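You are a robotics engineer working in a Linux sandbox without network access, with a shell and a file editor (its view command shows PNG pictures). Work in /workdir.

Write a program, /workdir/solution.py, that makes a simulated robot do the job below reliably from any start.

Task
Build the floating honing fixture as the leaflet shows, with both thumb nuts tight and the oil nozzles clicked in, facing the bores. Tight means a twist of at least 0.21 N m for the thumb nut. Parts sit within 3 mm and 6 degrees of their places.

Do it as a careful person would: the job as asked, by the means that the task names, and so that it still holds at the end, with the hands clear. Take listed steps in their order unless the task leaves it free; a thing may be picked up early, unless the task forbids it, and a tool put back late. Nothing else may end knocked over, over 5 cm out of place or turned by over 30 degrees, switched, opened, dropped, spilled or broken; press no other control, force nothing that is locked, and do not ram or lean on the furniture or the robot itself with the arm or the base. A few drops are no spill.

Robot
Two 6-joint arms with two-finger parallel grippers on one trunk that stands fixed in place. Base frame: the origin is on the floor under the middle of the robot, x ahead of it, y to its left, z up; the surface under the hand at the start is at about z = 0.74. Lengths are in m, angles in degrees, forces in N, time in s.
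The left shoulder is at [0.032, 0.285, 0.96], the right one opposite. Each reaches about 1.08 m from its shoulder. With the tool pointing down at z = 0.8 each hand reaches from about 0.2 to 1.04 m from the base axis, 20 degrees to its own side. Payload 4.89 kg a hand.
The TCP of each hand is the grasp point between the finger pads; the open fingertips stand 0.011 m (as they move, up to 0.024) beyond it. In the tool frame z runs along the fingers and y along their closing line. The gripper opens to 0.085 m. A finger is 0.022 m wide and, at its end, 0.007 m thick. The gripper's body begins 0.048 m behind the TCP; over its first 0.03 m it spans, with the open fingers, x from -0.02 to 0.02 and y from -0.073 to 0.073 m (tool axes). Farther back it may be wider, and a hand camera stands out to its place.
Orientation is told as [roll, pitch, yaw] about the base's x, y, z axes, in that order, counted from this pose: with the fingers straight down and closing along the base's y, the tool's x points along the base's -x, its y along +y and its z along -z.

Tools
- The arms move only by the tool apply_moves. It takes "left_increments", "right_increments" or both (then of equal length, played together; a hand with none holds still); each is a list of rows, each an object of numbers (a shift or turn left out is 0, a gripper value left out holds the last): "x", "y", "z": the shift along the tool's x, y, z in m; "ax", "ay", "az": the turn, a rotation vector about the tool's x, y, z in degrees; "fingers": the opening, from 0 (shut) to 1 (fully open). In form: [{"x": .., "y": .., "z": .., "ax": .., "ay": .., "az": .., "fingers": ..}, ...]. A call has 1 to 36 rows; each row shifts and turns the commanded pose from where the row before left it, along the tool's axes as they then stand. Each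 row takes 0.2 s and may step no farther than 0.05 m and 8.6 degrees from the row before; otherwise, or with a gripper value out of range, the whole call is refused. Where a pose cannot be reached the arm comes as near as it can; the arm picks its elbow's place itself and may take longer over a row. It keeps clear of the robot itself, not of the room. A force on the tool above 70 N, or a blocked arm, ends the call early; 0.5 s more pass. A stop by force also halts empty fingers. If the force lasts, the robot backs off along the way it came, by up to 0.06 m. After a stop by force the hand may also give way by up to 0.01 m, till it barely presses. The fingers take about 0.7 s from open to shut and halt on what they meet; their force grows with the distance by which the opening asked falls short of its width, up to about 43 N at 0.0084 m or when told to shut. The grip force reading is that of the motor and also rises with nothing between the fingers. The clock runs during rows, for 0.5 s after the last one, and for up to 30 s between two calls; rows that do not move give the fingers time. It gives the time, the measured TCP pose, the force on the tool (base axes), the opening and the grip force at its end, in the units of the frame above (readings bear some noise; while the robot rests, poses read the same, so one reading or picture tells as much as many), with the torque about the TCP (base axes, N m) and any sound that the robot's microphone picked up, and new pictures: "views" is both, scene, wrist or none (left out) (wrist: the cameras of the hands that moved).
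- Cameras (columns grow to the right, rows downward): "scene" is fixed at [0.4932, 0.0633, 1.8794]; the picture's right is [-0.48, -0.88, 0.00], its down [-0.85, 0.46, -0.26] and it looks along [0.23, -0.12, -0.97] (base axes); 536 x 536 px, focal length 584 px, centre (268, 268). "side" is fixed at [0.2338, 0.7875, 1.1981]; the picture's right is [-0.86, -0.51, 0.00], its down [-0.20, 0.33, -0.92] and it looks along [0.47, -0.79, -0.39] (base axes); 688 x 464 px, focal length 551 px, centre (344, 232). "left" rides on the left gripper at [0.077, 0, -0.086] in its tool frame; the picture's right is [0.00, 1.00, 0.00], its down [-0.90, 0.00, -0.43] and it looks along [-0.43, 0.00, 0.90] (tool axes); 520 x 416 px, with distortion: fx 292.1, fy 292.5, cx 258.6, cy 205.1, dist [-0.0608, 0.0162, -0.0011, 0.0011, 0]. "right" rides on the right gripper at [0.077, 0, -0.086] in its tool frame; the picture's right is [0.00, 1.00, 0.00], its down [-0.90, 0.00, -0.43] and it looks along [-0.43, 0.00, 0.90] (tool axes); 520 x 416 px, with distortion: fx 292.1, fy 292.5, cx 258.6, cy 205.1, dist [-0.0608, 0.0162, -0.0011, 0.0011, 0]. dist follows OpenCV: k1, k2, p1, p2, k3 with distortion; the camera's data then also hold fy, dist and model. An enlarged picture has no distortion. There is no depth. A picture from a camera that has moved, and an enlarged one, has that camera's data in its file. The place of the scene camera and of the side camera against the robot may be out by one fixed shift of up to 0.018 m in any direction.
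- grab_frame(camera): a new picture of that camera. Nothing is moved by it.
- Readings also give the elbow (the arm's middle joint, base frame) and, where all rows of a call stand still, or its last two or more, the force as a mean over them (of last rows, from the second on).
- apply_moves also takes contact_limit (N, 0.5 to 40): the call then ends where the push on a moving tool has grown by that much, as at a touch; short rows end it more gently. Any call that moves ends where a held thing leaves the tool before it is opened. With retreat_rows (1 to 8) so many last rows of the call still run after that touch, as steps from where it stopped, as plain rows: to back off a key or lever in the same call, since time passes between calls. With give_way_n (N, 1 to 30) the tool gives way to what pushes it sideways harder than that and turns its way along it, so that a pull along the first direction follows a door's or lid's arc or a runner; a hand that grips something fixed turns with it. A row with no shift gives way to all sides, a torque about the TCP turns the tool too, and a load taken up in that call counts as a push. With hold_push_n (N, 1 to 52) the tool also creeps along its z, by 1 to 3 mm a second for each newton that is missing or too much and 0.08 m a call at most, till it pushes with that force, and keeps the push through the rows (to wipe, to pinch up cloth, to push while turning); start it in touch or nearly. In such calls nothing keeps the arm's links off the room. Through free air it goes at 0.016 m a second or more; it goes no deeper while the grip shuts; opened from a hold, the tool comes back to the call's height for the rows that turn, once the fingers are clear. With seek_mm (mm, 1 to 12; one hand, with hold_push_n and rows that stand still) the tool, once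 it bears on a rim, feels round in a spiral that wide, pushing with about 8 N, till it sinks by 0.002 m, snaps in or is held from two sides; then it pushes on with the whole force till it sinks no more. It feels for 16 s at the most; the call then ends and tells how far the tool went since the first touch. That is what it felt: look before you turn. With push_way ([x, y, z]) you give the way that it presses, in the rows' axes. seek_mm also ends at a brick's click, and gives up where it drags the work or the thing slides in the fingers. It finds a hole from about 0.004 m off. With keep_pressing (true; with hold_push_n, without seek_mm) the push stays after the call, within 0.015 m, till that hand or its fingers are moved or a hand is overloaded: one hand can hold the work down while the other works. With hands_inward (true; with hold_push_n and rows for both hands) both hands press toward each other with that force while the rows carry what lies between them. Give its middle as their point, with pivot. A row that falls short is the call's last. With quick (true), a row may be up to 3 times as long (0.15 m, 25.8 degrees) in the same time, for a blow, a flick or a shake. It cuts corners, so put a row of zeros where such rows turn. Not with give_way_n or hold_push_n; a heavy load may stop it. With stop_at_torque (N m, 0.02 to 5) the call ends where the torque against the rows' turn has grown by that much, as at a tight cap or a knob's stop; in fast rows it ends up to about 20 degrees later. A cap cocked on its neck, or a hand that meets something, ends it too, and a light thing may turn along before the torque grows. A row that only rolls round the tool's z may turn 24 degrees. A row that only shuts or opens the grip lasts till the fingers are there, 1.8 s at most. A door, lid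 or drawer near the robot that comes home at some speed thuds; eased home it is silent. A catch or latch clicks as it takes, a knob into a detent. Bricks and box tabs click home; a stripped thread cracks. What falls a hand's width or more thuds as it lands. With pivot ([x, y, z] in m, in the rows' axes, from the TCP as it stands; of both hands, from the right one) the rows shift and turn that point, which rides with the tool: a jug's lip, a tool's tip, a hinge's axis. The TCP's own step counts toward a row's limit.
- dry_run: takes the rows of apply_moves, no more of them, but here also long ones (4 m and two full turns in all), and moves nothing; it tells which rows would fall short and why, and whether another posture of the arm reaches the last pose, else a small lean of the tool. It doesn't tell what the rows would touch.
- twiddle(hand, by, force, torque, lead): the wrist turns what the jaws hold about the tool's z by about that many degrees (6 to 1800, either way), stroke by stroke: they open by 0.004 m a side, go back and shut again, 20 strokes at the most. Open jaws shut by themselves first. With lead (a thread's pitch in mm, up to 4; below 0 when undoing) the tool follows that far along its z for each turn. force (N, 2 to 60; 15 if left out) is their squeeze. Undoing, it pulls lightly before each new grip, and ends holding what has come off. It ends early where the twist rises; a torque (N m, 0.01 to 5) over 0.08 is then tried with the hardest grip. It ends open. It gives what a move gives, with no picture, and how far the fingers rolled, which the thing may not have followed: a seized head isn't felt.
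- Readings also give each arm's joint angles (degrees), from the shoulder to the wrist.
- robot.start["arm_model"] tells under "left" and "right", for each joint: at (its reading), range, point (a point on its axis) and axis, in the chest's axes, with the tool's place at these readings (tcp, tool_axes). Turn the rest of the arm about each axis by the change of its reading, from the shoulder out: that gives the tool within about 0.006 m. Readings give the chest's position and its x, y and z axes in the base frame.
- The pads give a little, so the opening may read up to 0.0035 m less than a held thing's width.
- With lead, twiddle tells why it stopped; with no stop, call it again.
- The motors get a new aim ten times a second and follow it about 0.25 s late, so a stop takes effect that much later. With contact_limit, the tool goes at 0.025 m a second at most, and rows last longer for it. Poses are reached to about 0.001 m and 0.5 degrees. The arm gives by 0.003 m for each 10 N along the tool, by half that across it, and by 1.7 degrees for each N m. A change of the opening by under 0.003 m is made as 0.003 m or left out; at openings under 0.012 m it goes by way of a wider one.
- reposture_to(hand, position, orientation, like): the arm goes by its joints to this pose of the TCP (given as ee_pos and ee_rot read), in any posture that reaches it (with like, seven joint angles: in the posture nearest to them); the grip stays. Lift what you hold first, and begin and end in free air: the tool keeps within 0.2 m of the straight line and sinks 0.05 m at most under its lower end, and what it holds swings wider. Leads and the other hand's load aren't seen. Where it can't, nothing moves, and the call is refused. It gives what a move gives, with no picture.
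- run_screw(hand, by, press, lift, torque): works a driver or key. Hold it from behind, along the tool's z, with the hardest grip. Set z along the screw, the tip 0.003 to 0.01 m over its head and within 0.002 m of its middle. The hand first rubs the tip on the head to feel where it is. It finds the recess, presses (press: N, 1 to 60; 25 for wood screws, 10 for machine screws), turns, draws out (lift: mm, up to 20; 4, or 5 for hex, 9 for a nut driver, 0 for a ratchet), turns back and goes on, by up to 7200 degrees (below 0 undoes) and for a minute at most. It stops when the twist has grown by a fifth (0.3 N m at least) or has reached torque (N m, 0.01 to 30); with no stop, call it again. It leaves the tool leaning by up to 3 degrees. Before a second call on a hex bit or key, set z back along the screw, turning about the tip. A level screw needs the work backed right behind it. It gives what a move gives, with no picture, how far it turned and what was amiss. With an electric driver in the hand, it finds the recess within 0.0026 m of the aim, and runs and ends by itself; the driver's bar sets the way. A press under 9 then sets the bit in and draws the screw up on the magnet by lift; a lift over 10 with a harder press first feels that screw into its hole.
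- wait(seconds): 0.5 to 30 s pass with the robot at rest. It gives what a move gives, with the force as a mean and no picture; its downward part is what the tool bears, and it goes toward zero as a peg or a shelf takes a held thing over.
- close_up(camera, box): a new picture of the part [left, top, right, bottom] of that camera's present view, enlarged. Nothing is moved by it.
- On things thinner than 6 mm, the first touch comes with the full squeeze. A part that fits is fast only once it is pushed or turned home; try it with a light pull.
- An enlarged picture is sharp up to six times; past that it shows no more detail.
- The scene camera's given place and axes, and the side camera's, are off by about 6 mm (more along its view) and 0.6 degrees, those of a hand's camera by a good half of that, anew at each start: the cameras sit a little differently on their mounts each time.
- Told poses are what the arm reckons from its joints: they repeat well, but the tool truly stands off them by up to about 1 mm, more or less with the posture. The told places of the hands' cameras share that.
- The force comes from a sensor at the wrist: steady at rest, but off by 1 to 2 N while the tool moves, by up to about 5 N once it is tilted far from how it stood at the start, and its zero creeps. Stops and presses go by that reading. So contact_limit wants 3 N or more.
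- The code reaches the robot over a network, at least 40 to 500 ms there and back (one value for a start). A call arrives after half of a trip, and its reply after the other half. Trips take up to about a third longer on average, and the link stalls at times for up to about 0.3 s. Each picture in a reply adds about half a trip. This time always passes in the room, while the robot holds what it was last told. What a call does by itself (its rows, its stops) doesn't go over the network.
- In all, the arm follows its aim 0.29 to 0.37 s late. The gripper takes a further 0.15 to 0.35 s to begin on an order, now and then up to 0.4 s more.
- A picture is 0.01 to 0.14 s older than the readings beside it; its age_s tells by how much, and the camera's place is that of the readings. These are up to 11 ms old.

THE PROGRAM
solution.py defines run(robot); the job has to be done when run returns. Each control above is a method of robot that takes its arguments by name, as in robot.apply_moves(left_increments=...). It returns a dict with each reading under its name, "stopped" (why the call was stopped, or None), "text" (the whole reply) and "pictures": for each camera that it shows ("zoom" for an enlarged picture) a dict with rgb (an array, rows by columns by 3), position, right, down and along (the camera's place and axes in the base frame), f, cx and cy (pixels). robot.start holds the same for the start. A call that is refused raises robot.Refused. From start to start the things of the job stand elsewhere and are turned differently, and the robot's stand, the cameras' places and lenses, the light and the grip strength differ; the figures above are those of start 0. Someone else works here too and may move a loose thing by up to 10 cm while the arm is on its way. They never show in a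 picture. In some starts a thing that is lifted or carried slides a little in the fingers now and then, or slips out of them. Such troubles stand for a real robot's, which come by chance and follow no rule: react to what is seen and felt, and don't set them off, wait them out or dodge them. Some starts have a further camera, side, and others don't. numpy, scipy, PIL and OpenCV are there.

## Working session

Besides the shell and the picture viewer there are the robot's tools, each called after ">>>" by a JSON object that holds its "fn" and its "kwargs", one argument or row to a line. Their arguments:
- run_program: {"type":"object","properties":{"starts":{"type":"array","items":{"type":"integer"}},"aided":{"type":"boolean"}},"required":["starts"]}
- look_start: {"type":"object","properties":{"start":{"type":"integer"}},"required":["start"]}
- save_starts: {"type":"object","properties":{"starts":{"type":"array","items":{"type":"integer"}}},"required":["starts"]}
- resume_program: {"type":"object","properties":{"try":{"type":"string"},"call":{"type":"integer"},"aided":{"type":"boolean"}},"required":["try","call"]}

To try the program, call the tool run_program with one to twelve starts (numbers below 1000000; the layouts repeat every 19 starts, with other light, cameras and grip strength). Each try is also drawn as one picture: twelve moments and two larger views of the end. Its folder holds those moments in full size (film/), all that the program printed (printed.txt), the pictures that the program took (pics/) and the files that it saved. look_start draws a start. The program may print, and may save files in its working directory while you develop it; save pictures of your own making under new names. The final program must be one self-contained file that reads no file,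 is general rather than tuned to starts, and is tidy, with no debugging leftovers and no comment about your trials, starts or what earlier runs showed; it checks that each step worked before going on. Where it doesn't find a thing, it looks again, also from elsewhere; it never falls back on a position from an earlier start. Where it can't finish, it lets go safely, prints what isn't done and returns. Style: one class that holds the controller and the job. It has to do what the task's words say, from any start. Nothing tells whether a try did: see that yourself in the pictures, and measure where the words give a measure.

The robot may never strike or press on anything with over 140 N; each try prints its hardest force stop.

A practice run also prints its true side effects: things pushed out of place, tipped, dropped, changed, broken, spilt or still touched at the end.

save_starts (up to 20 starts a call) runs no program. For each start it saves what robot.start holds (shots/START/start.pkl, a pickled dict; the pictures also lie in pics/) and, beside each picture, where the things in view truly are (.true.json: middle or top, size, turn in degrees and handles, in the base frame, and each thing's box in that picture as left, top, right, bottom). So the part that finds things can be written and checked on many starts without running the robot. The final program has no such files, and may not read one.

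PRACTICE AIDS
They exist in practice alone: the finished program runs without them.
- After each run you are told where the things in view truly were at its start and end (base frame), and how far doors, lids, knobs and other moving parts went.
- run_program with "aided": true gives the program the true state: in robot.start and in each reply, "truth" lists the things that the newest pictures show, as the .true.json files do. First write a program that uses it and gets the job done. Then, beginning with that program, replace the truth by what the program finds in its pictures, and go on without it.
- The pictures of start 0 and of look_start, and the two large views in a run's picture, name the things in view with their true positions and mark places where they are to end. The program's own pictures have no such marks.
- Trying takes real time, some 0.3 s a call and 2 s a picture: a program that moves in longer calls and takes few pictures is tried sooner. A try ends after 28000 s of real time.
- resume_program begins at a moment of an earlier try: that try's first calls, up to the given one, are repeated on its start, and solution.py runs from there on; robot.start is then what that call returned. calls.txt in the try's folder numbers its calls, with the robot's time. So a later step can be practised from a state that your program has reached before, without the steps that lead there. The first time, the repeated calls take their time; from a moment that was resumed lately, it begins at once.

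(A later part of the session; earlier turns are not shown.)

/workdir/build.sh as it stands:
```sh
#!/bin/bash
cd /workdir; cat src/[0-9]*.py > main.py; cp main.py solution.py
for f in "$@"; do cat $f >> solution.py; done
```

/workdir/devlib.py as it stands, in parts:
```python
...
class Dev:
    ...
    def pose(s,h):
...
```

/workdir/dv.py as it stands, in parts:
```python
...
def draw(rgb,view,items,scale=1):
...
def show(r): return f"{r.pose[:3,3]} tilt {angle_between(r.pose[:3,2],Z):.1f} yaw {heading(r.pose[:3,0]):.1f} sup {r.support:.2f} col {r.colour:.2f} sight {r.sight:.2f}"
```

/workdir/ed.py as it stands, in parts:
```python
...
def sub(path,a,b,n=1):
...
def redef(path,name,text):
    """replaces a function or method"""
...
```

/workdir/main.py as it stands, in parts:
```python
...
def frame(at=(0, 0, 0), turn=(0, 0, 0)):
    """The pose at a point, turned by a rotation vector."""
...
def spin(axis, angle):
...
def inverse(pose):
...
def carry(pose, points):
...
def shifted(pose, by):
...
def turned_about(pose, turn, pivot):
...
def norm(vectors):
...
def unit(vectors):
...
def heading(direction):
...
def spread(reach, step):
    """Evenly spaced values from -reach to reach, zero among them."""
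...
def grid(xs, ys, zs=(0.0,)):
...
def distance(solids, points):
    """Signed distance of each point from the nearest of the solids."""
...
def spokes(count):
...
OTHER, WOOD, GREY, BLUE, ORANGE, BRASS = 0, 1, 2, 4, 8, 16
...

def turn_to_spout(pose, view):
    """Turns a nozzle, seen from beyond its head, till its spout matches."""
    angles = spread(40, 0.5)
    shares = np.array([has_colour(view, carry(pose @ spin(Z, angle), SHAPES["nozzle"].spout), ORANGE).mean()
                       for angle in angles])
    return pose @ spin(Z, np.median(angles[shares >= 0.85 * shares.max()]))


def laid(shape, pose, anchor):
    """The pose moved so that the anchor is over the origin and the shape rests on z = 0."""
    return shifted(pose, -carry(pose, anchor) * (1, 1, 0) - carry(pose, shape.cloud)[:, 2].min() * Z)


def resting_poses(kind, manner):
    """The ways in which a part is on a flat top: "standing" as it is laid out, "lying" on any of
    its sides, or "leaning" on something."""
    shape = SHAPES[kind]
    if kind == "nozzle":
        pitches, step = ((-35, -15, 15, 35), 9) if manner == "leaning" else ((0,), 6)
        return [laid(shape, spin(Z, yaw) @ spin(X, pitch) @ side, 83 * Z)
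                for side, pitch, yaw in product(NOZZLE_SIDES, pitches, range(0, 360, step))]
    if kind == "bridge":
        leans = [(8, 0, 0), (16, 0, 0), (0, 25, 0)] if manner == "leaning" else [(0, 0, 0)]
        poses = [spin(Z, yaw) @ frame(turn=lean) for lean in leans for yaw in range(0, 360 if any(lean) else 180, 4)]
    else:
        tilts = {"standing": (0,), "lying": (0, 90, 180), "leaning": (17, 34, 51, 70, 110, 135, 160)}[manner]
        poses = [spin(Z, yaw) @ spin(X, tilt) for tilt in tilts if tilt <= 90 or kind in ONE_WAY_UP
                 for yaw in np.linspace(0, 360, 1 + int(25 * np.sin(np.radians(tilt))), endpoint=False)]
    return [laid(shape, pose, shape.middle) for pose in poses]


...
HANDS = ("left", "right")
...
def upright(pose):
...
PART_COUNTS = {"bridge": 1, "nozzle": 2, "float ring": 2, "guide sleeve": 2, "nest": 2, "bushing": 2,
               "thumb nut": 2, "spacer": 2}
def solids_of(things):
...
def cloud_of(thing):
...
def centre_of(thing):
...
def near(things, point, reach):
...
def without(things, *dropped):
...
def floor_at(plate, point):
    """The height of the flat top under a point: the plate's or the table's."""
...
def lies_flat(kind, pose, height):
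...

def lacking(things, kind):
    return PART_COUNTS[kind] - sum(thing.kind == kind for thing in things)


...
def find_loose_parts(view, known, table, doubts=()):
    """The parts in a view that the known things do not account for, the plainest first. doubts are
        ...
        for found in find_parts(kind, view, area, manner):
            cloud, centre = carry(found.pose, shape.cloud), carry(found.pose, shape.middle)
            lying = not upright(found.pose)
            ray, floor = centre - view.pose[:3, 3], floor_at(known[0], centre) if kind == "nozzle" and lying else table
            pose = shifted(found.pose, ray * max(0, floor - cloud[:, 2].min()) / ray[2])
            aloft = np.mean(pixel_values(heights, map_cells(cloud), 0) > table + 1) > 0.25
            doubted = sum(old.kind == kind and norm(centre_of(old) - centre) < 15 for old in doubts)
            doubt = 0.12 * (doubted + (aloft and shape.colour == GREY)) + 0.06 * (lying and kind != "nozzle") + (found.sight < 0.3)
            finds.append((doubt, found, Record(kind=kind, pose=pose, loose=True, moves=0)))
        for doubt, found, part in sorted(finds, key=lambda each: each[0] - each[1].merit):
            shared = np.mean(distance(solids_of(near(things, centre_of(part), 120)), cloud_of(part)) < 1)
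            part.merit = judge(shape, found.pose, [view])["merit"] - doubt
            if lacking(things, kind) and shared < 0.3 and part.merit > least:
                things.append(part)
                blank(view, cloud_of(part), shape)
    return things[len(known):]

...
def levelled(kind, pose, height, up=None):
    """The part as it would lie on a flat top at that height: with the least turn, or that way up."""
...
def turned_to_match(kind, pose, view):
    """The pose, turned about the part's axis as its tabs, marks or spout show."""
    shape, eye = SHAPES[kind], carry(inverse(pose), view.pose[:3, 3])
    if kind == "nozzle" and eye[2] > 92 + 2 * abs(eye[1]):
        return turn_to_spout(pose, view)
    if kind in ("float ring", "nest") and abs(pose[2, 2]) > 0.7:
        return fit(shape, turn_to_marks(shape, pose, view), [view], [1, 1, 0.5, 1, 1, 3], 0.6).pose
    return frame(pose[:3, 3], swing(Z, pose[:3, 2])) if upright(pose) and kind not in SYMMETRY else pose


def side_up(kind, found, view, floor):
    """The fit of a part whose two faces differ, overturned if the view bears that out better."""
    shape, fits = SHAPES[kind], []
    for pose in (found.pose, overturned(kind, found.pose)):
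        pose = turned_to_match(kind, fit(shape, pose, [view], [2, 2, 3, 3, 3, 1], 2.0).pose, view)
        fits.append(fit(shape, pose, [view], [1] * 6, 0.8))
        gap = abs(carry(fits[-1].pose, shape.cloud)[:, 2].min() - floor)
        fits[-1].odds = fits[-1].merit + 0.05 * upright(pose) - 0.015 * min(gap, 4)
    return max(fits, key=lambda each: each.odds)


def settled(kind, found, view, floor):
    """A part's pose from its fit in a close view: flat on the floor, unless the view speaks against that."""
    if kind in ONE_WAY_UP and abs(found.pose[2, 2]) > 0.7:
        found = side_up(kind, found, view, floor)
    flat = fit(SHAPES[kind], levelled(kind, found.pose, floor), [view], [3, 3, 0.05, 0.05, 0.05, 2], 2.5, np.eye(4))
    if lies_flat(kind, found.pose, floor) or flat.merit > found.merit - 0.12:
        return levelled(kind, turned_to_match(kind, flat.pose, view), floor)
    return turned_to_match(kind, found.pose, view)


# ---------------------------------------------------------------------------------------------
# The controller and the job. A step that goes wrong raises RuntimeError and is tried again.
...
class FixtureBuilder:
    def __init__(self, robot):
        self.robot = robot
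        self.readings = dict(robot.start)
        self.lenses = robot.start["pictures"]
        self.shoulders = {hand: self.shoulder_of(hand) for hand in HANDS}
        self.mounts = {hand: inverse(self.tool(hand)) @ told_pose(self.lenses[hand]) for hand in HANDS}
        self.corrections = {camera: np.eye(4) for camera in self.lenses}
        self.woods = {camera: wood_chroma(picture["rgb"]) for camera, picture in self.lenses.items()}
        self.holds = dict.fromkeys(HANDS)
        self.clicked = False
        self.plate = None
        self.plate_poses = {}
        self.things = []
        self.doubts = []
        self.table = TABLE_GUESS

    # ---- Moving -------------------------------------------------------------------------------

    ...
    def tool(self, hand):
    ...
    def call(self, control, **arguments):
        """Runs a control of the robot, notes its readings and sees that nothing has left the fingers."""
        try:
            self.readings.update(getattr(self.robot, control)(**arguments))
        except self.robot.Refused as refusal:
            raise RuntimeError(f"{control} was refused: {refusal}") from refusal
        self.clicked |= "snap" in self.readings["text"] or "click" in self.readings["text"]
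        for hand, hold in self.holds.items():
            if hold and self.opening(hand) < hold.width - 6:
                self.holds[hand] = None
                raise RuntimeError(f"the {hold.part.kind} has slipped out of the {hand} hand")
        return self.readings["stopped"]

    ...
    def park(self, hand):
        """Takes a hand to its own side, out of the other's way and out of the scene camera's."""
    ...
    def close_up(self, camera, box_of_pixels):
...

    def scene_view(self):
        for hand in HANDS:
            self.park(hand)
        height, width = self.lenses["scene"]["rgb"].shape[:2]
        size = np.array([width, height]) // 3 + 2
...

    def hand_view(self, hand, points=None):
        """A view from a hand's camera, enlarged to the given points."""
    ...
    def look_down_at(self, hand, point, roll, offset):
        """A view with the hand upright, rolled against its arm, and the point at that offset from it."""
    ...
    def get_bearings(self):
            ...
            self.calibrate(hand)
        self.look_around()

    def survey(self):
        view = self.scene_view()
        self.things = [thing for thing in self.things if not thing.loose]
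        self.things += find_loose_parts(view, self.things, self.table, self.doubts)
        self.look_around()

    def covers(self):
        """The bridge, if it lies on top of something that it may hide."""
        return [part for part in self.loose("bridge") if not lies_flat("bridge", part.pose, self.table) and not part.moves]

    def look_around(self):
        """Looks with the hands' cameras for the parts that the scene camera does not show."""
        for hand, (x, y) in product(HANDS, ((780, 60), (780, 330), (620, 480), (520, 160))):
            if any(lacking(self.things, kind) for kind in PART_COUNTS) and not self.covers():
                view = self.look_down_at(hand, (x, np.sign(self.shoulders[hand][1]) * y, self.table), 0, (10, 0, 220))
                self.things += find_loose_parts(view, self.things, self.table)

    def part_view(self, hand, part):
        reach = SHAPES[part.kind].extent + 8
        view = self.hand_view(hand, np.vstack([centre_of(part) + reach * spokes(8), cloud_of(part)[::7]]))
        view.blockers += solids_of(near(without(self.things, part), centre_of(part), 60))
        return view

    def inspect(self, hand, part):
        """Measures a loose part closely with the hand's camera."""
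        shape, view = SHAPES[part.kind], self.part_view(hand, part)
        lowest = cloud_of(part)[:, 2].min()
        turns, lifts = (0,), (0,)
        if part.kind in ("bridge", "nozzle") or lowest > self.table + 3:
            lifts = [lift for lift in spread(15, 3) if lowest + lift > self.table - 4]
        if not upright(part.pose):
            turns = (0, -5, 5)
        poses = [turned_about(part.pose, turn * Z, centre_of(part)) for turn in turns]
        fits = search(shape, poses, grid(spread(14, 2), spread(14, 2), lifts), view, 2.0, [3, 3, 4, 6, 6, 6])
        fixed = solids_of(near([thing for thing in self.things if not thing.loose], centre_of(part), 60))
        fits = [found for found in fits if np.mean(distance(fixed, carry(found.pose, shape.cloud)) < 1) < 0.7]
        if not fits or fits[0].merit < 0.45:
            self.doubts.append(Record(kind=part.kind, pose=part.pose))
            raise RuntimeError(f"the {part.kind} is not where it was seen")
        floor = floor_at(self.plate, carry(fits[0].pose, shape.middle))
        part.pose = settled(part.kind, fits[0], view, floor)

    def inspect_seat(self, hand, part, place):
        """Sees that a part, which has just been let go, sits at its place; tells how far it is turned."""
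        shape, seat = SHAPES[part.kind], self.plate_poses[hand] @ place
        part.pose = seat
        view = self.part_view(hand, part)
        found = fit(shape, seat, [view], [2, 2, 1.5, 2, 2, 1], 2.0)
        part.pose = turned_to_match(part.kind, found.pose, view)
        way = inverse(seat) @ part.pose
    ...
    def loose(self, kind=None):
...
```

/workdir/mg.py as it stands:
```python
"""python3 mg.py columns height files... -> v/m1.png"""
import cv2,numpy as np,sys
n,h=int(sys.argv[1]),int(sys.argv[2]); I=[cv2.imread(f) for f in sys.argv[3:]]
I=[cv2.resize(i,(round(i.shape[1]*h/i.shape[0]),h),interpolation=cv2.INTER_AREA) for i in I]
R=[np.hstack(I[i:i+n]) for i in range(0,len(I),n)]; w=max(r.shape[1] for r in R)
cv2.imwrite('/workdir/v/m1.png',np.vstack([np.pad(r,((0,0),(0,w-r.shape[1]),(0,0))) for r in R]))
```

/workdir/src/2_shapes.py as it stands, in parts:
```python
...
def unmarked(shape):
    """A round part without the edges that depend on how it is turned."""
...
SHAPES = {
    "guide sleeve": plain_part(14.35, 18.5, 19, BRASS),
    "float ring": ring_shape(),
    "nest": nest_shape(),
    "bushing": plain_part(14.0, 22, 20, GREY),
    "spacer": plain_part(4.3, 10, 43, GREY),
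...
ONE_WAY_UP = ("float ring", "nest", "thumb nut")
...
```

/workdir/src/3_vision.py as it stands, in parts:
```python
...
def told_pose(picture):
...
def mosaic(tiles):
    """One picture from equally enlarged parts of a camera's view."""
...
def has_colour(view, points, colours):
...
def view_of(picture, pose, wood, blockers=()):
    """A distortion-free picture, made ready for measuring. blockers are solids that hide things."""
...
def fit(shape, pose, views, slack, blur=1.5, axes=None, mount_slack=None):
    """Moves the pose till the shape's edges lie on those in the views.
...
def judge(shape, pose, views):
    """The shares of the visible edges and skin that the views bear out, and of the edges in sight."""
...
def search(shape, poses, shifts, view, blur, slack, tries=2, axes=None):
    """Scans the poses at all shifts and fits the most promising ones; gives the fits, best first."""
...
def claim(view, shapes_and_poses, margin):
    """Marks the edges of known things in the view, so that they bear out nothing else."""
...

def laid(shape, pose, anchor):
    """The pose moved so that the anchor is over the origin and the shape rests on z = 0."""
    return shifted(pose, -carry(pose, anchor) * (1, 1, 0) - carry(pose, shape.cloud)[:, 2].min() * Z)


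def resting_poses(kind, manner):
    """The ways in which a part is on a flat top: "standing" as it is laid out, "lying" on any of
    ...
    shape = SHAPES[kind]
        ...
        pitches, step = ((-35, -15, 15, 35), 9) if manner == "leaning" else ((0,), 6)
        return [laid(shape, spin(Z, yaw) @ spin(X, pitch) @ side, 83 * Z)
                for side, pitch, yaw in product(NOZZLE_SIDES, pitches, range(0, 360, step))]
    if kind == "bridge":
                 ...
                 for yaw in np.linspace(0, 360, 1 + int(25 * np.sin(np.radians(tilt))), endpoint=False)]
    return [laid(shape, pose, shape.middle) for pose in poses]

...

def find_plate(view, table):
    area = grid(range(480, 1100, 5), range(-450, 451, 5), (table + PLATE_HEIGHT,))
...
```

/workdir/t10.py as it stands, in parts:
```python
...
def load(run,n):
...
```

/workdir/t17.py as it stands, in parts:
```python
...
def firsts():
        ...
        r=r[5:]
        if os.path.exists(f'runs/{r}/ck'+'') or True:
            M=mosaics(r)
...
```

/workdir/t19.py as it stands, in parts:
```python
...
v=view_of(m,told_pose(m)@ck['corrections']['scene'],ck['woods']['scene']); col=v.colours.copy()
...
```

```bash
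cd /workdir && cat > e4.py <<'EOF'
from ed import *
sub(V,'''        return [laid(shape, spin(Z, yaw) @ spin(X, pitch) @ side, 83 * Z)
''','''        return [frame(8 * Z, yaw * Z) @ spin(X, pitch) @ side @ frame(-83 * Z)
''')
sub(V,'''def laid(shape, pose, anchor):
    """The pose moved so that the anchor is over the origin and the shape rests on z = 0."""
    return shifted(pose, -carry(pose, anchor) * (1, 1, 0) - carry(pose, shape.cloud)[:, 2].min() * Z)
''','''def laid(shape, pose):
    """The pose moved so that the shape is over the origin and rests on z = 0."""
    return shifted(pose, -carry(pose, shape.middle) * (1, 1, 0) - carry(pose, shape.cloud)[:, 2].min() * Z)
''')
sub(V,'laid(shape, pose, shape.middle)','laid(shape, pose)')
sub(V,'''def find_plate(''','''def find_again(kind, view, pose):
    """Fits of a part that is somewhere near a pose, however it may lie."""
    shape = unmarked(SHAPES[kind])
    anchor = 83 * Z if kind == "nozzle" else shape.middle
    poses = resting_poses(kind, "lying") + resting_poses(kind, "leaning")
    poses = [shifted(each, carry(pose, anchor) - carry(each, anchor)) for each in poses]
    shifts = grid(spread(28, 3.5), spread(28, 3.5), (-24, -12, 0, 12, 24, 36))
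    if kind in ("nozzle", "bridge"):
        shifts = shifts[has_colour(view, carry(pose, anchor) + shifts, shape.colour)]
    fits = search(shape, poses, shifts, view, 3.5, [4, 4, 8, 10, 10, 10], 8, np.eye(4))
    return [fit(shape, found.pose, [view], [2, 2, 4, 5, 5, 5], 1.5, np.eye(4)) for found in fits[:4]]


def find_plate(''')
sub(P,'Record(kind=kind, pose=pose, loose=True, moves=0)','Record(kind=kind, pose=pose, loose=True, measured=False, moves=0)')
sub(P,'''def lacking(''','''def coincide(part, other):
    return part.kind == other.kind and distance(solids_of([part]), cloud_of(other)[::5]).max() < 9


def lacking(''')

sub(J,'''        self.doubts = []
''','''        self.doubts = []
        self.drops = []
        self.shaken = False
''')
sub(J,'''                self.holds[hand] = None
                raise RuntimeError(f"the {hold.part.kind} has slipped''','''                self.holds[hand] = None
                self.drops.append(self.tool(hand)[:2, 3])
                raise RuntimeError(f"the {hold.part.kind} has slipped''')
redef(J,'scene_view','''
    def sharp_picture(self, camera, count):
        """The camera's whole view, from count by count enlarged parts."""
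        height, width = self.lenses[camera]["rgb"].shape[:2]
        size = np.array([width, height]) // count + 2
        corners = product(*(np.linspace(0, end, count).astype(int) for end in (width, height) - size))
        return mosaic([self.close_up(camera, (*corner, *(corner + size))) for corner in corners])

    def scene_view(self):
        for hand in HANDS:
            self.park(hand)
        picture = self.sharp_picture("scene", 3)
        return view_of(picture, told_pose(picture) @ self.corrections["scene"], self.woods["scene"])
''')
redef(J,'survey','''
    def survey(self):
        """Finds all loose parts anew; what was measured closely is kept where it still holds."""
        view, measured = self.scene_view(), [part for part in self.loose() if part.measured]
        self.things = without(self.things, *self.loose())
        for part in find_loose_parts(view, self.things, self.table, self.doubts):
            self.things.append(next((old for old in measured if coincide(old, part)), part))
        self.look_around()
''')
redef(J,'look_around','''
    def look_around(self):
        """Looks with the hands' cameras for the parts that the scene camera does not show: where
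        something was dropped, then all over the bench."""
        spots = self.drops[-1:] + [(x, side * y) for side in (1, -1)
                                   for x, y in ((780, 60), (780, 330), (620, 480), (520, 160))]
        for x, y in spots:
            if not any(lacking(self.things, kind) for kind in PART_COUNTS) or self.covers():
                return
            view = self.look_down_at(HANDS[int(y < 0)], (x, y, self.table), 0, (10, 0, 220))
            self.things += find_loose_parts(view, self.things, self.table, self.doubts)
        self.doubts = []
''')
redef(J,'part_view','''
    def part_view(self, hand, part, margin=8):
        reach = SHAPES[part.kind].extent + margin
        view = self.hand_view(hand, np.vstack([centre_of(part) + reach * spokes(8), cloud_of(part)[::7]]))
        view.blockers += solids_of(near(without(self.things, part), centre_of(part), 60))
        return view
''')
redef(J,'inspect','''
    def inspect(self, hand, part):
        """Measures a loose part closely with the hand's camera."""
        shape, view = unmarked(SHAPES[part.kind]), self.part_view(hand, part)
        fixed = near(without(self.things, *self.loose()), centre_of(part), 80)
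        lowest = cloud_of(part)[:, 2].min()
        turns, lifts = (0,), (0,)
        if part.kind in ("bridge", "nozzle") or lowest > self.table + 3:
            lifts = [lift for lift in spread(15, 3) if lowest + lift > self.table - 4]
        if not upright(part.pose):
            turns = (0, -5, 5)
        poses = [turned_about(part.pose, turn * Z, centre_of(part)) for turn in turns]
        fits = search(shape, poses, grid(spread(14, 2), spread(14, 2), lifts), view, 2.0, [3, 3, 4, 6, 6, 6])
        best = likeliest(shape, fits, fixed, self.table)
        if best.merit < 0.66:
            wider = self.part_view(hand, part, 40)
            claim(wider, [(SHAPES[thing.kind], thing.pose) for thing in fixed], 1.0)
            other = likeliest(shape, find_again(part.kind, wider, part.pose), fixed, self.table)
            if other.merit > max(best.merit + 0.06, 0.55):
                best, view = other, wider
        part.measured = best.merit > 0.45
        if not part.measured:
            self.doubts.append(Record(kind=part.kind, pose=part.pose))
            raise RuntimeError(f"the {part.kind} is not where it was seen")
        part.pose = settled(part.kind, best, view, floor_at(self.plate, carry(best.pose, shape.middle)))
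''')
sub(P,'''def side_up(''','''def likeliest(shape, fits, fixed, table):
    """The best of the fits that are not sunk into the fixed things or the table."""
    sound = [Record(merit=0.0)]
    for found in fits:
        cloud = carry(found.pose, shape.cloud)
        if np.mean(distance(solids_of(fixed), cloud) < 1) < 0.7 and cloud[:, 2].min() > table - 12 and found.sight > 0.2:
            sound.append(found)
    return max(sound, key=lambda each: each.merit)


def side_up(''')
redef(P,'settled','''
def settled(kind, found, view, floor):
    """A part's pose from its fit in a close view: flat on the floor, unless the view speaks against that."""
    shape = unmarked(SHAPES[kind])
    if kind in ONE_WAY_UP:
        found = side_up(kind, found, view, floor)
    flat = fit(shape, levelled(kind, found.pose, floor), [view], [3, 3, 0.05, 0.05, 0.05, 2], 2.5, np.eye(4))
    if lies_flat(kind, found.pose, floor) or flat.merit > judge(shape, found.pose, [view])["merit"] - 0.1:
        return levelled(kind, turned_to_match(kind, flat.pose, view), floor)
    return turned_to_match(kind, found.pose, view)
''')
EOF
python3 e4.py; ./build.sh; sed -i "s|if os.path.exists(f'runs/{r}/ck'+'') or True:|if os.path.exists(f'runs/{r}/pics/000_scene.json'):|" t17.py; grep -n "!!!\|survey\|inspect" runs/014_start59/log.txt | cut -c1-200 | tail -22;  grep -n "!!!\|survey\|CHECK" runs/014_start74/log.txt | cut -c1-120 | tail -22
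```

```text
26:[106 191s] inspect left float ring [808.3 476.3 739.4] tilt0.0 yaw119.3 moved [-0.8 -0.7 -1.1] sup=0.83 col=0.95 sig=0.98 mer=0.80
27:[108 194s] inspect left float ring [808.6 476.4 739.4] tilt0.0 yaw119.2 moved [0.2 0.1 0. ] sup=0.79 col=0.95 sig=0.97 mer=0.76
35:[128 228s] inspect left float ring [1067.8  369.9  739.4] tilt0.0 yaw68.8 moved [-1.1  0.9 -0.9] sup=0.81 col=0.95 sig=0.99 mer=0.78
39:[134 239s] !!! the float ring has slipped out of the left hand
40:[147 250s] survey [('bridge', 571, 138, 754, 1.0), ('nozzle', 637, -200, 746, 0.0), ('nozzle', 753, -132, 747, 0.1), ('nest', 540, 328, 749, 1.0), ('nest', 859, 405, 749, 1.0), ('bushing', 706, 189
42:[149 264s] inspect left float ring [980.8 291.3 740.5] tilt2.3 yaw0.7 moved [0. 0. 0.] sup=0.41 col=0.95 sig=0.90 mer=0.39
43:[149 264s] !!! the float ring is not where it was seen
44:[160 272s] survey [('bridge', 571, 138, 754, 1.0), ('nozzle', 637, -200, 746, 0.0), ('nozzle', 753, -132, 746, 0.1), ('nest', 540, 328, 749, 1.0), ('nest', 859, 405, 749, 1.0), ('bushing', 706, 189
46:[162 286s] inspect left float ring [980.4 291.3 740.9] tilt3.2 yaw-1.1 moved [0. 0. 0.] sup=0.39 col=0.95 sig=0.93 mer=0.38
47:[162 286s] !!! the float ring is not where it was seen
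48:[173 293s] survey [('bridge', 571, 138, 755, 1.0), ('nozzle', 637, -200, 746, 0.0), ('nozzle', 753, -132, 746, 0.1), ('nest', 540, 328, 749, 1.0), ('nest', 859, 405, 749, 1.0), ('bushing', 706, 189
50:[175 305s] inspect right bridge [570.7 138.5 739.4] tilt0.0 yaw163.9 moved [-0.5  0.6 -9.2] sup=0.86 col=0.99 sig=1.00 mer=0.85
51:[175 305s] !!! no float ring can be gripped
52:[186 313s] survey [('bridge', 571, 138, 754, 1.0), ('nozzle', 637, -200, 746, 0.0), ('nozzle', 753, -132, 747, 0.1), ('nest', 540, 328, 749, 1.0), ('nest', 859, 405, 749, 1.0), ('bushing', 706, 189
54:[189 328s] inspect right bridge [570.8 138.5 739.4] tilt0.0 yaw163.9 moved [-0.6  0.6 -9. ] sup=0.84 col=0.99 sig=1.00 mer=0.83
55:[189 328s] !!! no float ring can be gripped
56:[200 336s] survey [('bridge', 571, 138, 754, 1.0), ('nozzle', 637, -200, 746, 0.0), ('nozzle', 753, -132, 746, 0.1), ('nest', 540, 328, 749, 1.0), ('nest', 859, 405, 749, 1.0), ('bushing', 706, 189
58:[203 351s] inspect right bridge [570.6 138.7 739.4] tilt0.0 yaw163.9 moved [-1.   0.8 -8.9] sup=0.87 col=0.99 sig=1.00 mer=0.86
59:[203 351s] !!! no float ring can be gripped
60:[214 359s] survey [('bridge', 571, 138, 755, 1.0), ('nozzle', 637, -200, 746, 0.0), ('nozzle', 753, -132, 746, 0.1), ('nest', 540, 328, 749, 1.0), ('nest', 859, 405, 749, 1.0), ('bushing', 706, 189
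62:[217 374s] inspect right bridge [570.7 138.4 739.4] tilt0.0 yaw163.9 moved [-0.7  0.5 -9.2] sup=0.86 col=0.99 sig=1.00 mer=0.86
63:[217 374s] !!! no float ring can be gripped
7:[59 110s] survey [('bridge', 1100, 215, 750, 1.0), ('nozzle', 695, -96, 747, 0.0), ('nozzle', 663, -305, 748, 0.0), ('
8:[59 110s] CHECKPOINT 59
20:[92 178s] CHECKPOINT 92
29:[116 236s] !!! the guide sleeve has slipped out of the right hand
30:[128 245s] survey [('bridge', 1101, 216, 750, 1.0), ('nozzle', 695, -96, 747, 0.0), ('nozzle', 663, -305, 748, 0.0), 
31:[128 245s] CHECKPOINT 128
33:[130 257s] !!! no guide sleeve can be gripped
34:[141 266s] survey [('bridge', 1101, 216, 750, 1.0), ('nozzle', 695, -96, 747, 0.0), ('nozzle', 663, -305, 748, 0.0), 
35:[141 266s] CHECKPOINT 141
37:[144 278s] !!! no guide sleeve can be gripped
38:[155 286s] survey [('bridge', 1101, 216, 750, 1.0), ('nozzle', 695, -96, 747, 0.0), ('nozzle', 663, -305, 748, 0.0), 
39:[155 286s] CHECKPOINT 155
41:[157 296s] !!! no guide sleeve can be gripped
42:[168 305s] survey [('bridge', 1101, 216, 750, 1.0), ('nozzle', 695, -96, 747, 0.0), ('nozzle', 663, -305, 748, 0.0), 
43:[168 305s] CHECKPOINT 168
45:[171 318s] !!! no guide sleeve can be gripped
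46:[182 326s] survey [('bridge', 1101, 216, 750, 1.0), ('nozzle', 695, -96, 747, 0.0), ('nozzle', 663, -305, 748, 0.0), 
47:[182 326s] CHECKPOINT 182
49:[184 336s] !!! no guide sleeve can be gripped
50:[195 344s] survey [('bridge', 1101, 216, 750, 1.0), ('nozzle', 695, -96, 747, 0.0), ('nozzle', 663, -305, 748, 0.0), 
51:[195 344s] CHECKPOINT 195
53:[197 356s] !!! no guide sleeve can be gripped
```

```bash
cd /workdir && cat > e5.py <<'EOF'
from ed import *
redef(P,'coincide','''
def coincide(part, other):
    """Whether two finds are the same, whatever their heights."""
    cloud = cloud_of(other)[::5] + (centre_of(part) - centre_of(other))[2] * Z
    return part.kind == other.kind and distance(solids_of([part]), cloud).max() < 7
''')
EOF
python3 e5.py; ./build.sh; python3 t19.py 014_start74 2 128 "guide sleeve" 611 160 v/a.png; python3 t19.py 014_start59 3 147 "float ring" 980 290 v/b.png
cat > t22.py <<'EOF'
from t10 import *
import sys
ims=[]
for a in sys.argv[1:]:
    run,n=a.split(':'); d,v=load(run,int(n)); kind,pose=d['items'][0]; t=time.time()
    F=find_again(kind,v,pose); print(a,'%.1fs'%(time.time()-t)); [print('  ',show(f),'%.2f'%f.merit) for f in F]
    b=likeliest(SHAPES[kind],F,[],d['table']); p=settled(kind,b,v,d['table']); print(p.round(2))
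    ims.append(draw(v.rgb,v,[(SHAPES[kind],p)]))
cv2.imwrite('v/c.png',np.hstack(ims))
EOF
python3 t22.py 014_start59:149 014_start59:162 015_start63:527; python3 mg.py 1 400 v/a.png v/b.png v/c.png
```

```text
guide sleeve standing [607.17 158.12 740.31] tilt 4.1 yaw -0.9 sup 0.74 col 0.85 sight 1.00 0.66
guide sleeve standing [610.82 160.81 739.72] tilt 0.2 yaw 0.1 sup 0.99 col 0.46 sight 1.00 0.61
guide sleeve standing [610.98 161.08 738.9 ] tilt 0.3 yaw -0.2 sup 0.99 col 0.43 sight 1.00 0.60
[('guide sleeve', 0.66, 607, 157, 750)]
float ring standing [980.68 291.48 739.54] tilt 5.1 yaw 0.1 sup 0.64 col 0.95 sight 0.87 0.62
float ring standing [986.01 293.13 738.58] tilt 5.8 yaw -1.1 sup 0.70 col 0.84 sight 0.85 0.62
float ring standing [979.1  288.11 742.43] tilt 6.3 yaw -0.3 sup 0.57 col 0.95 sight 0.84 0.55
float ring standing [975.67 287.78 742.57] tilt 5.8 yaw 0.7 sup 0.51 col 0.70 sight 0.85 0.40
[('float ring', 0.62, 980, 291, 750)]
014_start59:149 3.5s
   [981.8  291.25 760.42] tilt 159.8 yaw -57.4 sup 0.85 col 0.96 sight 0.99 0.82
   [977.65 291.14 749.21] tilt 20.2 yaw 118.7 sup 0.85 col 0.95 sight 0.95 0.82
   [981.8  291.25 760.43] tilt 159.8 yaw -88.2 sup 0.86 col 0.96 sight 0.99 0.83
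   [977.66 291.13 749.16] tilt 20.2 yaw 86.2 sup 0.85 col 0.96 sight 0.95 0.82
[[  0.29  -0.89   0.35 977.6 ]
 [  0.95   0.31   0.01 291.22]
 [ -0.12   0.33   0.94 749.28]
 [  0.     0.     0.     1.  ]]
014_start59:162 3.5s
   [981.97 291.28 760.17] tilt 159.9 yaw -79.6 sup 0.85 col 0.96 sight 0.99 0.83
   [981.93 291.32 760.25] tilt 159.8 yaw -31.7 sup 0.84 col 0.96 sight 1.00 0.82
   [981.95 291.26 760.19] tilt 159.8 yaw -87.2 sup 0.85 col 0.96 sight 0.99 0.83
   [981.94 291.29 760.23] tilt 159.8 yaw -90.8 sup 0.85 col 0.96 sight 0.99 0.83
[[  0.29  -0.89   0.34 977.78]
 [  0.95   0.31   0.01 291.22]
 [ -0.12   0.33   0.94 749.02]
 [  0.     0.     0.     1.  ]]
015_start63:527 2.6s
   [925.4   15.88 760.49] tilt 98.5 yaw -98.0 sup 0.74 col 0.89 sight 0.93 0.69
   [925.45  15.84 760.76] tilt 98.9 yaw -98.1 sup 0.75 col 0.89 sight 0.93 0.69
   [925.44  15.86 760.74] tilt 98.7 yaw 83.1 sup 0.74 col 0.90 sight 0.93 0.69
   [925.21  16.72 751.69] tilt 93.4 yaw -98.9 sup 0.71 col 0.90 sight 0.86 0.66
[[ -0.15   0.04   0.99 925.4 ]
 [ -0.97   0.17  -0.15  17.24]
 [ -0.17  -0.98   0.02 745.9 ]
 [  0.     0.     0.     1.  ]]
```

View /workdir/v/m1.png

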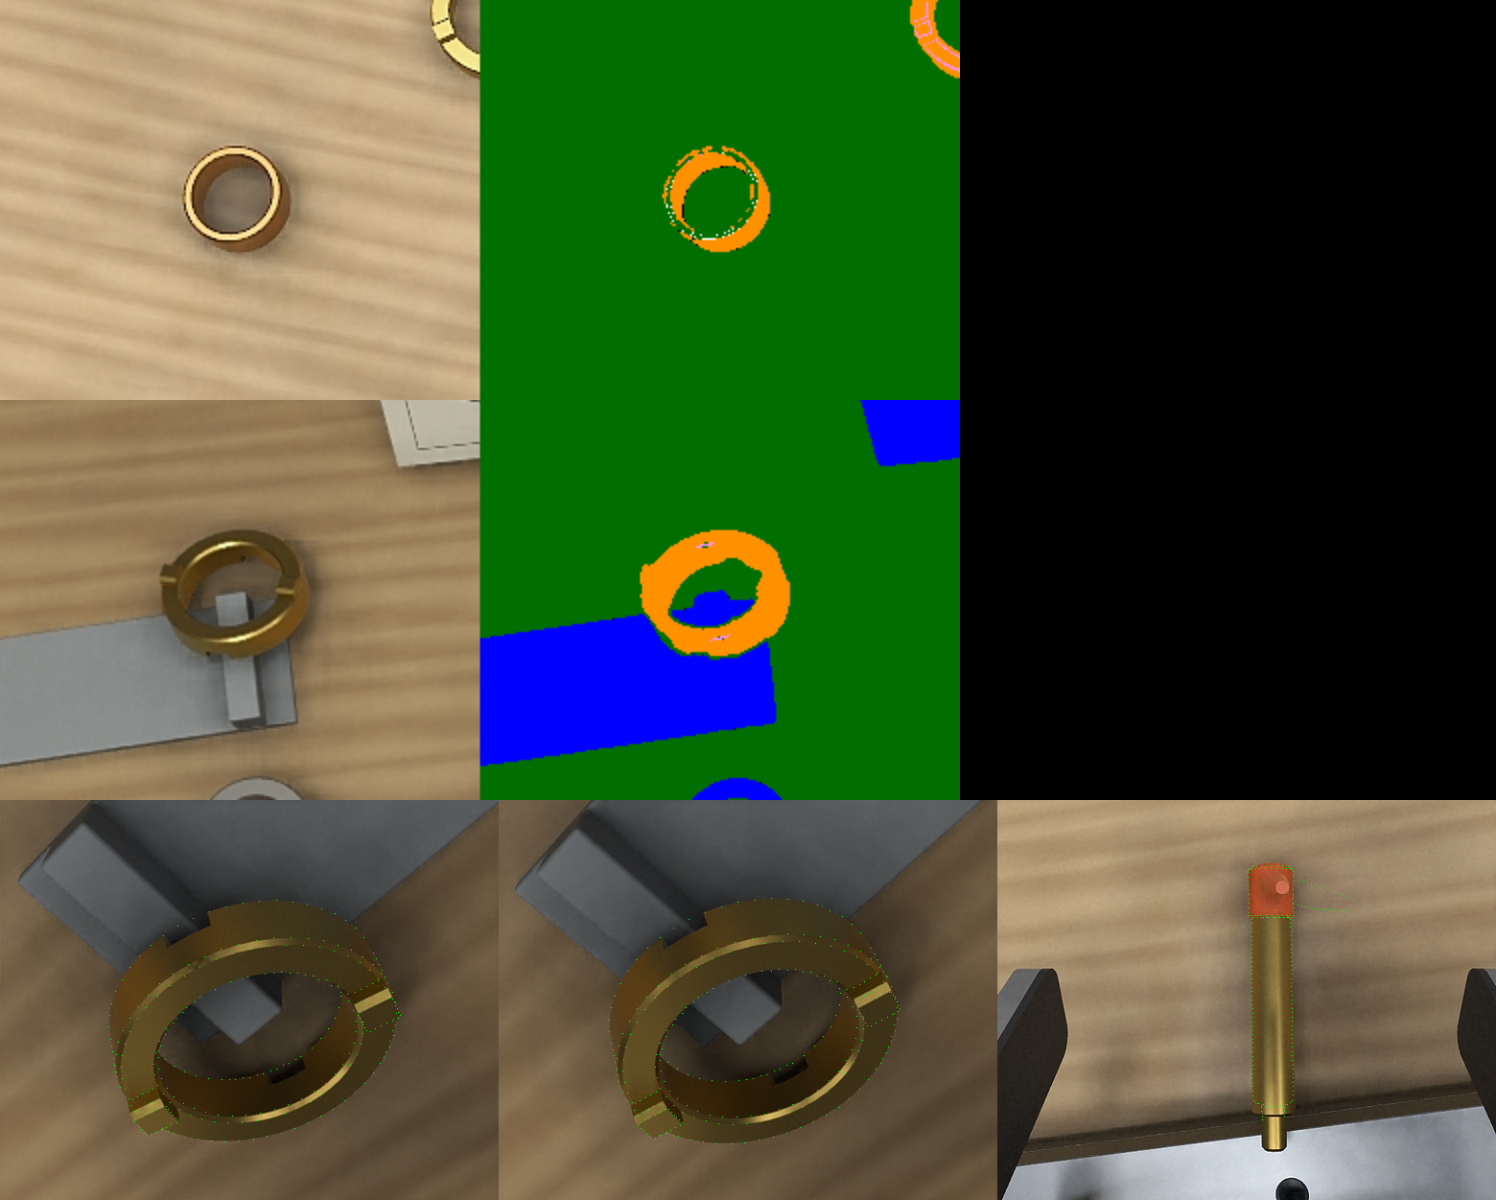

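```bash
cd /workdir && cp main.py main_old.py && cat > e6.py <<'EOF'
from ed import *
redef(V,'turn_to_spout','''
def turn_to_spout(pose, view):
    """Turns a nozzle about its axis, no farther than needed, till the spout covers the orange that
    shows beside the head."""
    head, eye = carry(pose, 83 * Z), view.pose[:3, 3]
    angles, scores = spread(180, 0.5), []
    for angle in angles:
        points = carry(pose @ spin(Z, angle), SHAPES["nozzle"].spout)
        beside = norm(np.cross(points - head, unit(eye - head))) > 10
        scores.append(np.mean(beside * (2 * has_colour(view, points, ORANGE) - 1)))
    good = angles[scores >= np.max(scores) - 0.25]
    run = min(np.split(good, 1 + np.flatnonzero(np.diff(good) > 3)), key=lambda each: abs(each).min())
    broadside = np.ptp(run) > 40 and run[0] <= 0 <= run[-1]
    return pose if broadside else pose @ spin(Z, np.median(run))
''')
sub(P,'''    shape, eye = SHAPES[kind], carry(inverse(pose), view.pose[:3, 3])
    if kind == "nozzle" and eye[2] > 92 + 2 * abs(eye[1]):
''','''    shape = SHAPES[kind]
    if kind == "nozzle":
''')
redef(P,'settled','''
def settled(kind, found, view, floor, props):
    """A part's pose from its fit in a close view: flat on the floor, unless the view speaks against
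    that. props are the solids that it may lean on."""
    shape = unmarked(SHAPES[kind])
    if kind in ONE_WAY_UP:
        found = side_up(kind, found, view, floor)
    flat = fit(shape, levelled(kind, found.pose, floor), [view], [3, 3, 0.05, 0.05, 0.05, 2], 2.5, np.eye(4))
    cloud = carry(found.pose, shape.cloud)
    margin = 0.03 if distance(props, cloud[cloud[:, 2] > floor + 5]).min(initial=9) < 4 else 0.12
    if lies_flat(kind, found.pose, floor) or flat.merit > judge(shape, found.pose, [view])["merit"] - margin:
        return levelled(kind, turned_to_match(kind, flat.pose, view), floor)
    return turned_to_match(kind, found.pose, view)
''')
sub(J,'''        part.pose = settled(part.kind, best, view, floor_at(self.plate, carry(best.pose, shape.middle)))
''','''        floor = floor_at(self.plate, carry(best.pose, shape.middle))
        props = solids_of(near(without(self.things, part), centre_of(part), shape.extent + 40))
        part.pose = settled(part.kind, best, view, floor, props)
''')
EOF
python3 e6.py; ./build.sh; cat > t23.py <<'EOF'
from t10 import *
import glob,main_old,os
for f in sorted(glob.glob('runs/01[045]*/d*nozzle.jpg')):
    run=f.split('/')[1]; n=int(os.path.basename(f)[1:5]); d,v=load(run,n); p=d['items'][0][1]
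    t=[heading((inverse(p)@turn_to_spout(p@spin(Z,a),v))[:3,0]) for a in (0,25,90)]
    if abs(t[0])>2 or abs(t[1])>4 or abs(t[2])>20: print(f[5:],np.round(t), 'eye',carry(inverse(p),v.pose[:3,3]).round())
EOF
python3 t23.py
```

```text
010_start43/d0460_hold_nozzle.jpg [-0. 25. 90.] eye [-22. 111. -36.]
010_start43/d0493_see_nozzle.jpg [-28. -28. -28.] eye [-27. 177. 107.]
010_start43/d0499_hold_nozzle.jpg [-3. -3. -3.] eye [-17. 111. 111.]
014_start58/d0380_hold_nozzle.jpg [ 0. 25. 90.] eye [-16. 106. -33.]
014_start58/d0394_hold_nozzle.jpg [-167. -167. -167.] eye [ 87.   2. 177.]
014_start58/d0436_hold_nozzle.jpg [-0. 25. 90.] eye [ -14. -103.  -35.]
014_start58/d0469_hold_nozzle.jpg [ 0. 25. 90.] eye [-21.  90. -51.]
014_start58/d0525_hold_nozzle.jpg [-0. 25. 90.] eye [ -18. -101.  -36.]
014_start60/d0396_hold_nozzle.jpg [-0. 25. 90.] eye [-19. 101. -42.]
014_start60/d0428_see_nozzle.jpg [-27. -27. -27.] eye [-28. 169. 114.]
014_start60/d0434_hold_nozzle.jpg [  0. -27. -27.] eye [-18. 102. 117.]
014_start63/d0441_hold_nozzle.jpg [-0. 25. 90.] eye [-14. 102. -36.]
014_start63/d0478_hold_nozzle.jpg [-0. 25. 90.] eye [-14. 100. -38.]
014_start63/d0492_hold_nozzle.jpg [-168.  169.  169.] eye [ 97.   1. 177.]
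014_start63/d0534_hold_nozzle.jpg [-0. 25. 90.] eye [ -10. -113.  -44.]
014_start63/d0548_hold_nozzle.jpg [-165.  167.  167.] eye [ 95.  -0. 171.]
014_start63/d0588_hold_nozzle.jpg [ 0. 25. 90.] eye [  -9. -113.  -44.]
014_start63/d0609_hold_nozzle.jpg [-0. 25. 90.] eye [  -8. -115.  -44.]
014_start63/d0625_hold_nozzle.jpg [-166.  169.  169.] eye [ 94.   1. 168.]
014_start63/d0666_hold_nozzle.jpg [ 0. 25. 90.] eye [  -6. -114.  -44.]
014_start63/d0680_hold_nozzle.jpg [-167.  171.  171.] eye [ 85.   1. 169.]
014_start63/d0709_hold_nozzle.jpg [ 0. 25. 90.] eye [-20.  99. -38.]
014_start63/d0723_hold_nozzle.jpg [-170. -178. -178.] eye [ 96.   7. 178.]
014_start63/d0758_see_nozzle.jpg [18. 19. 18.] eye [ -40. -193.   84.]
014_start63/d0777_hold_nozzle.jpg [ 0. 25. 90.] eye [ -10. -113.  -44.]
014_start63/d0791_hold_nozzle.jpg [164. 164. 164.] eye [ 91.  -2. 169.]
014_start68/d0389_see_nozzle.jpg [-28. -28. -28.] eye [-30. 174. 113.]
014_start68/d0397_hold_nozzle.jpg [-29. -29. -29.] eye [-22. 108. 114.]
014_start68/d0430_see_nozzle.jpg [-12. -12. -12.] eye [-85. 161.  85.]
014_start68/d0446_see_nozzle.jpg [-39. -39. -39.] eye [-18. 159. 117.]
014_start68/d0453_hold_nozzle.jpg [-46. -46. -46.] eye [-16.  99. 113.]
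014_start68/d0468_see_nozzle.jpg [-29. -29. -29.] eye [-26. 160. 112.]
014_start68/d0474_hold_nozzle.jpg [-6. -6. -6.] eye [-17.  99. 113.]
014_start68/d0489_see_nozzle.jpg [-29. -29. -29.] eye [-26. 164. 112.]
014_start68/d0495_hold_nozzle.jpg [-32. -32. -32.] eye [-16.  99. 113.]
015_start63/d0441_hold_nozzle.jpg [ 0. 25. 90.] eye [-15. 102. -35.]
015_start63/d0487_hold_nozzle.jpg [ 0. 25. 90.] eye [-17. 101. -37.]
015_start63/d0502_hold_nozzle.jpg [-162.  170.  170.] eye [107.   6. 167.]
015_start63/d0513_see_nozzle.jpg [159. 159. 159.] eye [107.   6. 219.]
015_start63/d0527_see_nozzle.jpg [-76. 105. 105.] eye [-50. 192.  78.]
015_start63/d0541_see_nozzle.jpg [-136. -135. -136.] eye [-10. 162. 117.]
015_start63/d0547_hold_nozzle.jpg [-133. -131. -133.] eye [-15. 101. 114.]
015_start63/d0562_see_nozzle.jpg [28. 25. 28.] eye [ -34. -172.  119.]
015_start63/d0568_hold_nozzle.jpg [ 0. 25. 25.] eye [ -26. -109.  120.]
015_start63/d0583_see_nozzle.jpg [28. 25. 28.] eye [ -34. -171.  121.]
015_start63/d0589_hold_nozzle.jpg [ 0. 25. 25.] eye [ -26. -109.  120.]
015_start63/d0603_hold_nozzle.jpg [172. 174. 174.] eye [ 83.  -0. 180.]
015_start63/d0631_hold_nozzle.jpg [ 0. 25. 90.] eye [-13. 103. -36.]
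015_start63/d0646_hold_nozzle.jpg [-161.  170.  170.] eye [110.   6. 168.]
015_start63/d0655_see_nozzle.jpg [-118. -118. -134.] eye [110.   6. 222.]
```

```bash
cd /workdir && cat > e7.py <<'EOF'
from ed import *
redef(V,'turn_to_spout','''
def turn_to_spout(pose, view):
    """Turns a nozzle about its axis till its spout matches: finely where it is seen from beyond
    its head, and from the side only if the spout is clearly elsewhere."""
    eye = carry(inverse(pose), view.pose[:3, 3])
    from_top = eye[2] > 92 + 2 * abs(eye[1])
    angles = spread(40, 0.5) if from_top else np.arange(0, 360, 15)
    spouts = np.array([carry(spin(Z, angle), SHAPES["nozzle"].spout) for angle in angles])
    orange = has_colour(view, carry(pose, spouts), ORANGE)
    if from_top:
        shares = orange.mean(1)
        return pose @ spin(Z, np.median(angles[shares >= 0.85 * shares.max()]))
    beside_head = norm(np.cross(spouts - 83 * Z, unit(eye - 83 * Z))) > 10
    scores = (beside_head * (2 * orange - 1)).mean(1) + 0.01 * spouts.mean(1) @ pose[2, :3]
    return pose if scores[0] > scores.max() - 0.6 else pose @ spin(Z, angles[scores.argmax()])
''')
EOF
python3 e7.py; ./build.sh; sed -i 's/if abs(t\[0\])>2 or abs(t\[1\])>4 or abs(t\[2\])>20:/if abs(t[0])>2 or "see" in f and abs(t[2])>45:/; s/(0,25,90)/(0,25,160)/' t23.py; python3 t23.py
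```

```text
014_start63/d0680_hold_nozzle.jpg [  4.   4. 170.] eye [ 85.   1. 169.]
014_start63/d0723_hold_nozzle.jpg [   4.    4. -174.] eye [ 96.   7. 178.]
014_start68/d0453_hold_nozzle.jpg [-45. -50. -50.] eye [-16.  99. 113.]
015_start63/d0467_see_nozzle.jpg [ -0.  -0. 160.] eye [ 89.   4. 239.]
015_start63/d0502_hold_nozzle.jpg [   2. -155.  160.] eye [107.   6. 167.]
015_start63/d0513_see_nozzle.jpg [  0.  25. 159.] eye [107.   6. 219.]
015_start63/d0527_see_nozzle.jpg [105. 100. 100.] eye [-50. 192.  78.]
015_start63/d0541_see_nozzle.jpg [-150. -140. -140.] eye [-10. 162. 117.]
015_start63/d0547_hold_nozzle.jpg [-120. -155. -155.] eye [-15. 101. 114.]
015_start63/d0655_see_nozzle.jpg [  0.  25. 160.] eye [110.   6. 222.]
```

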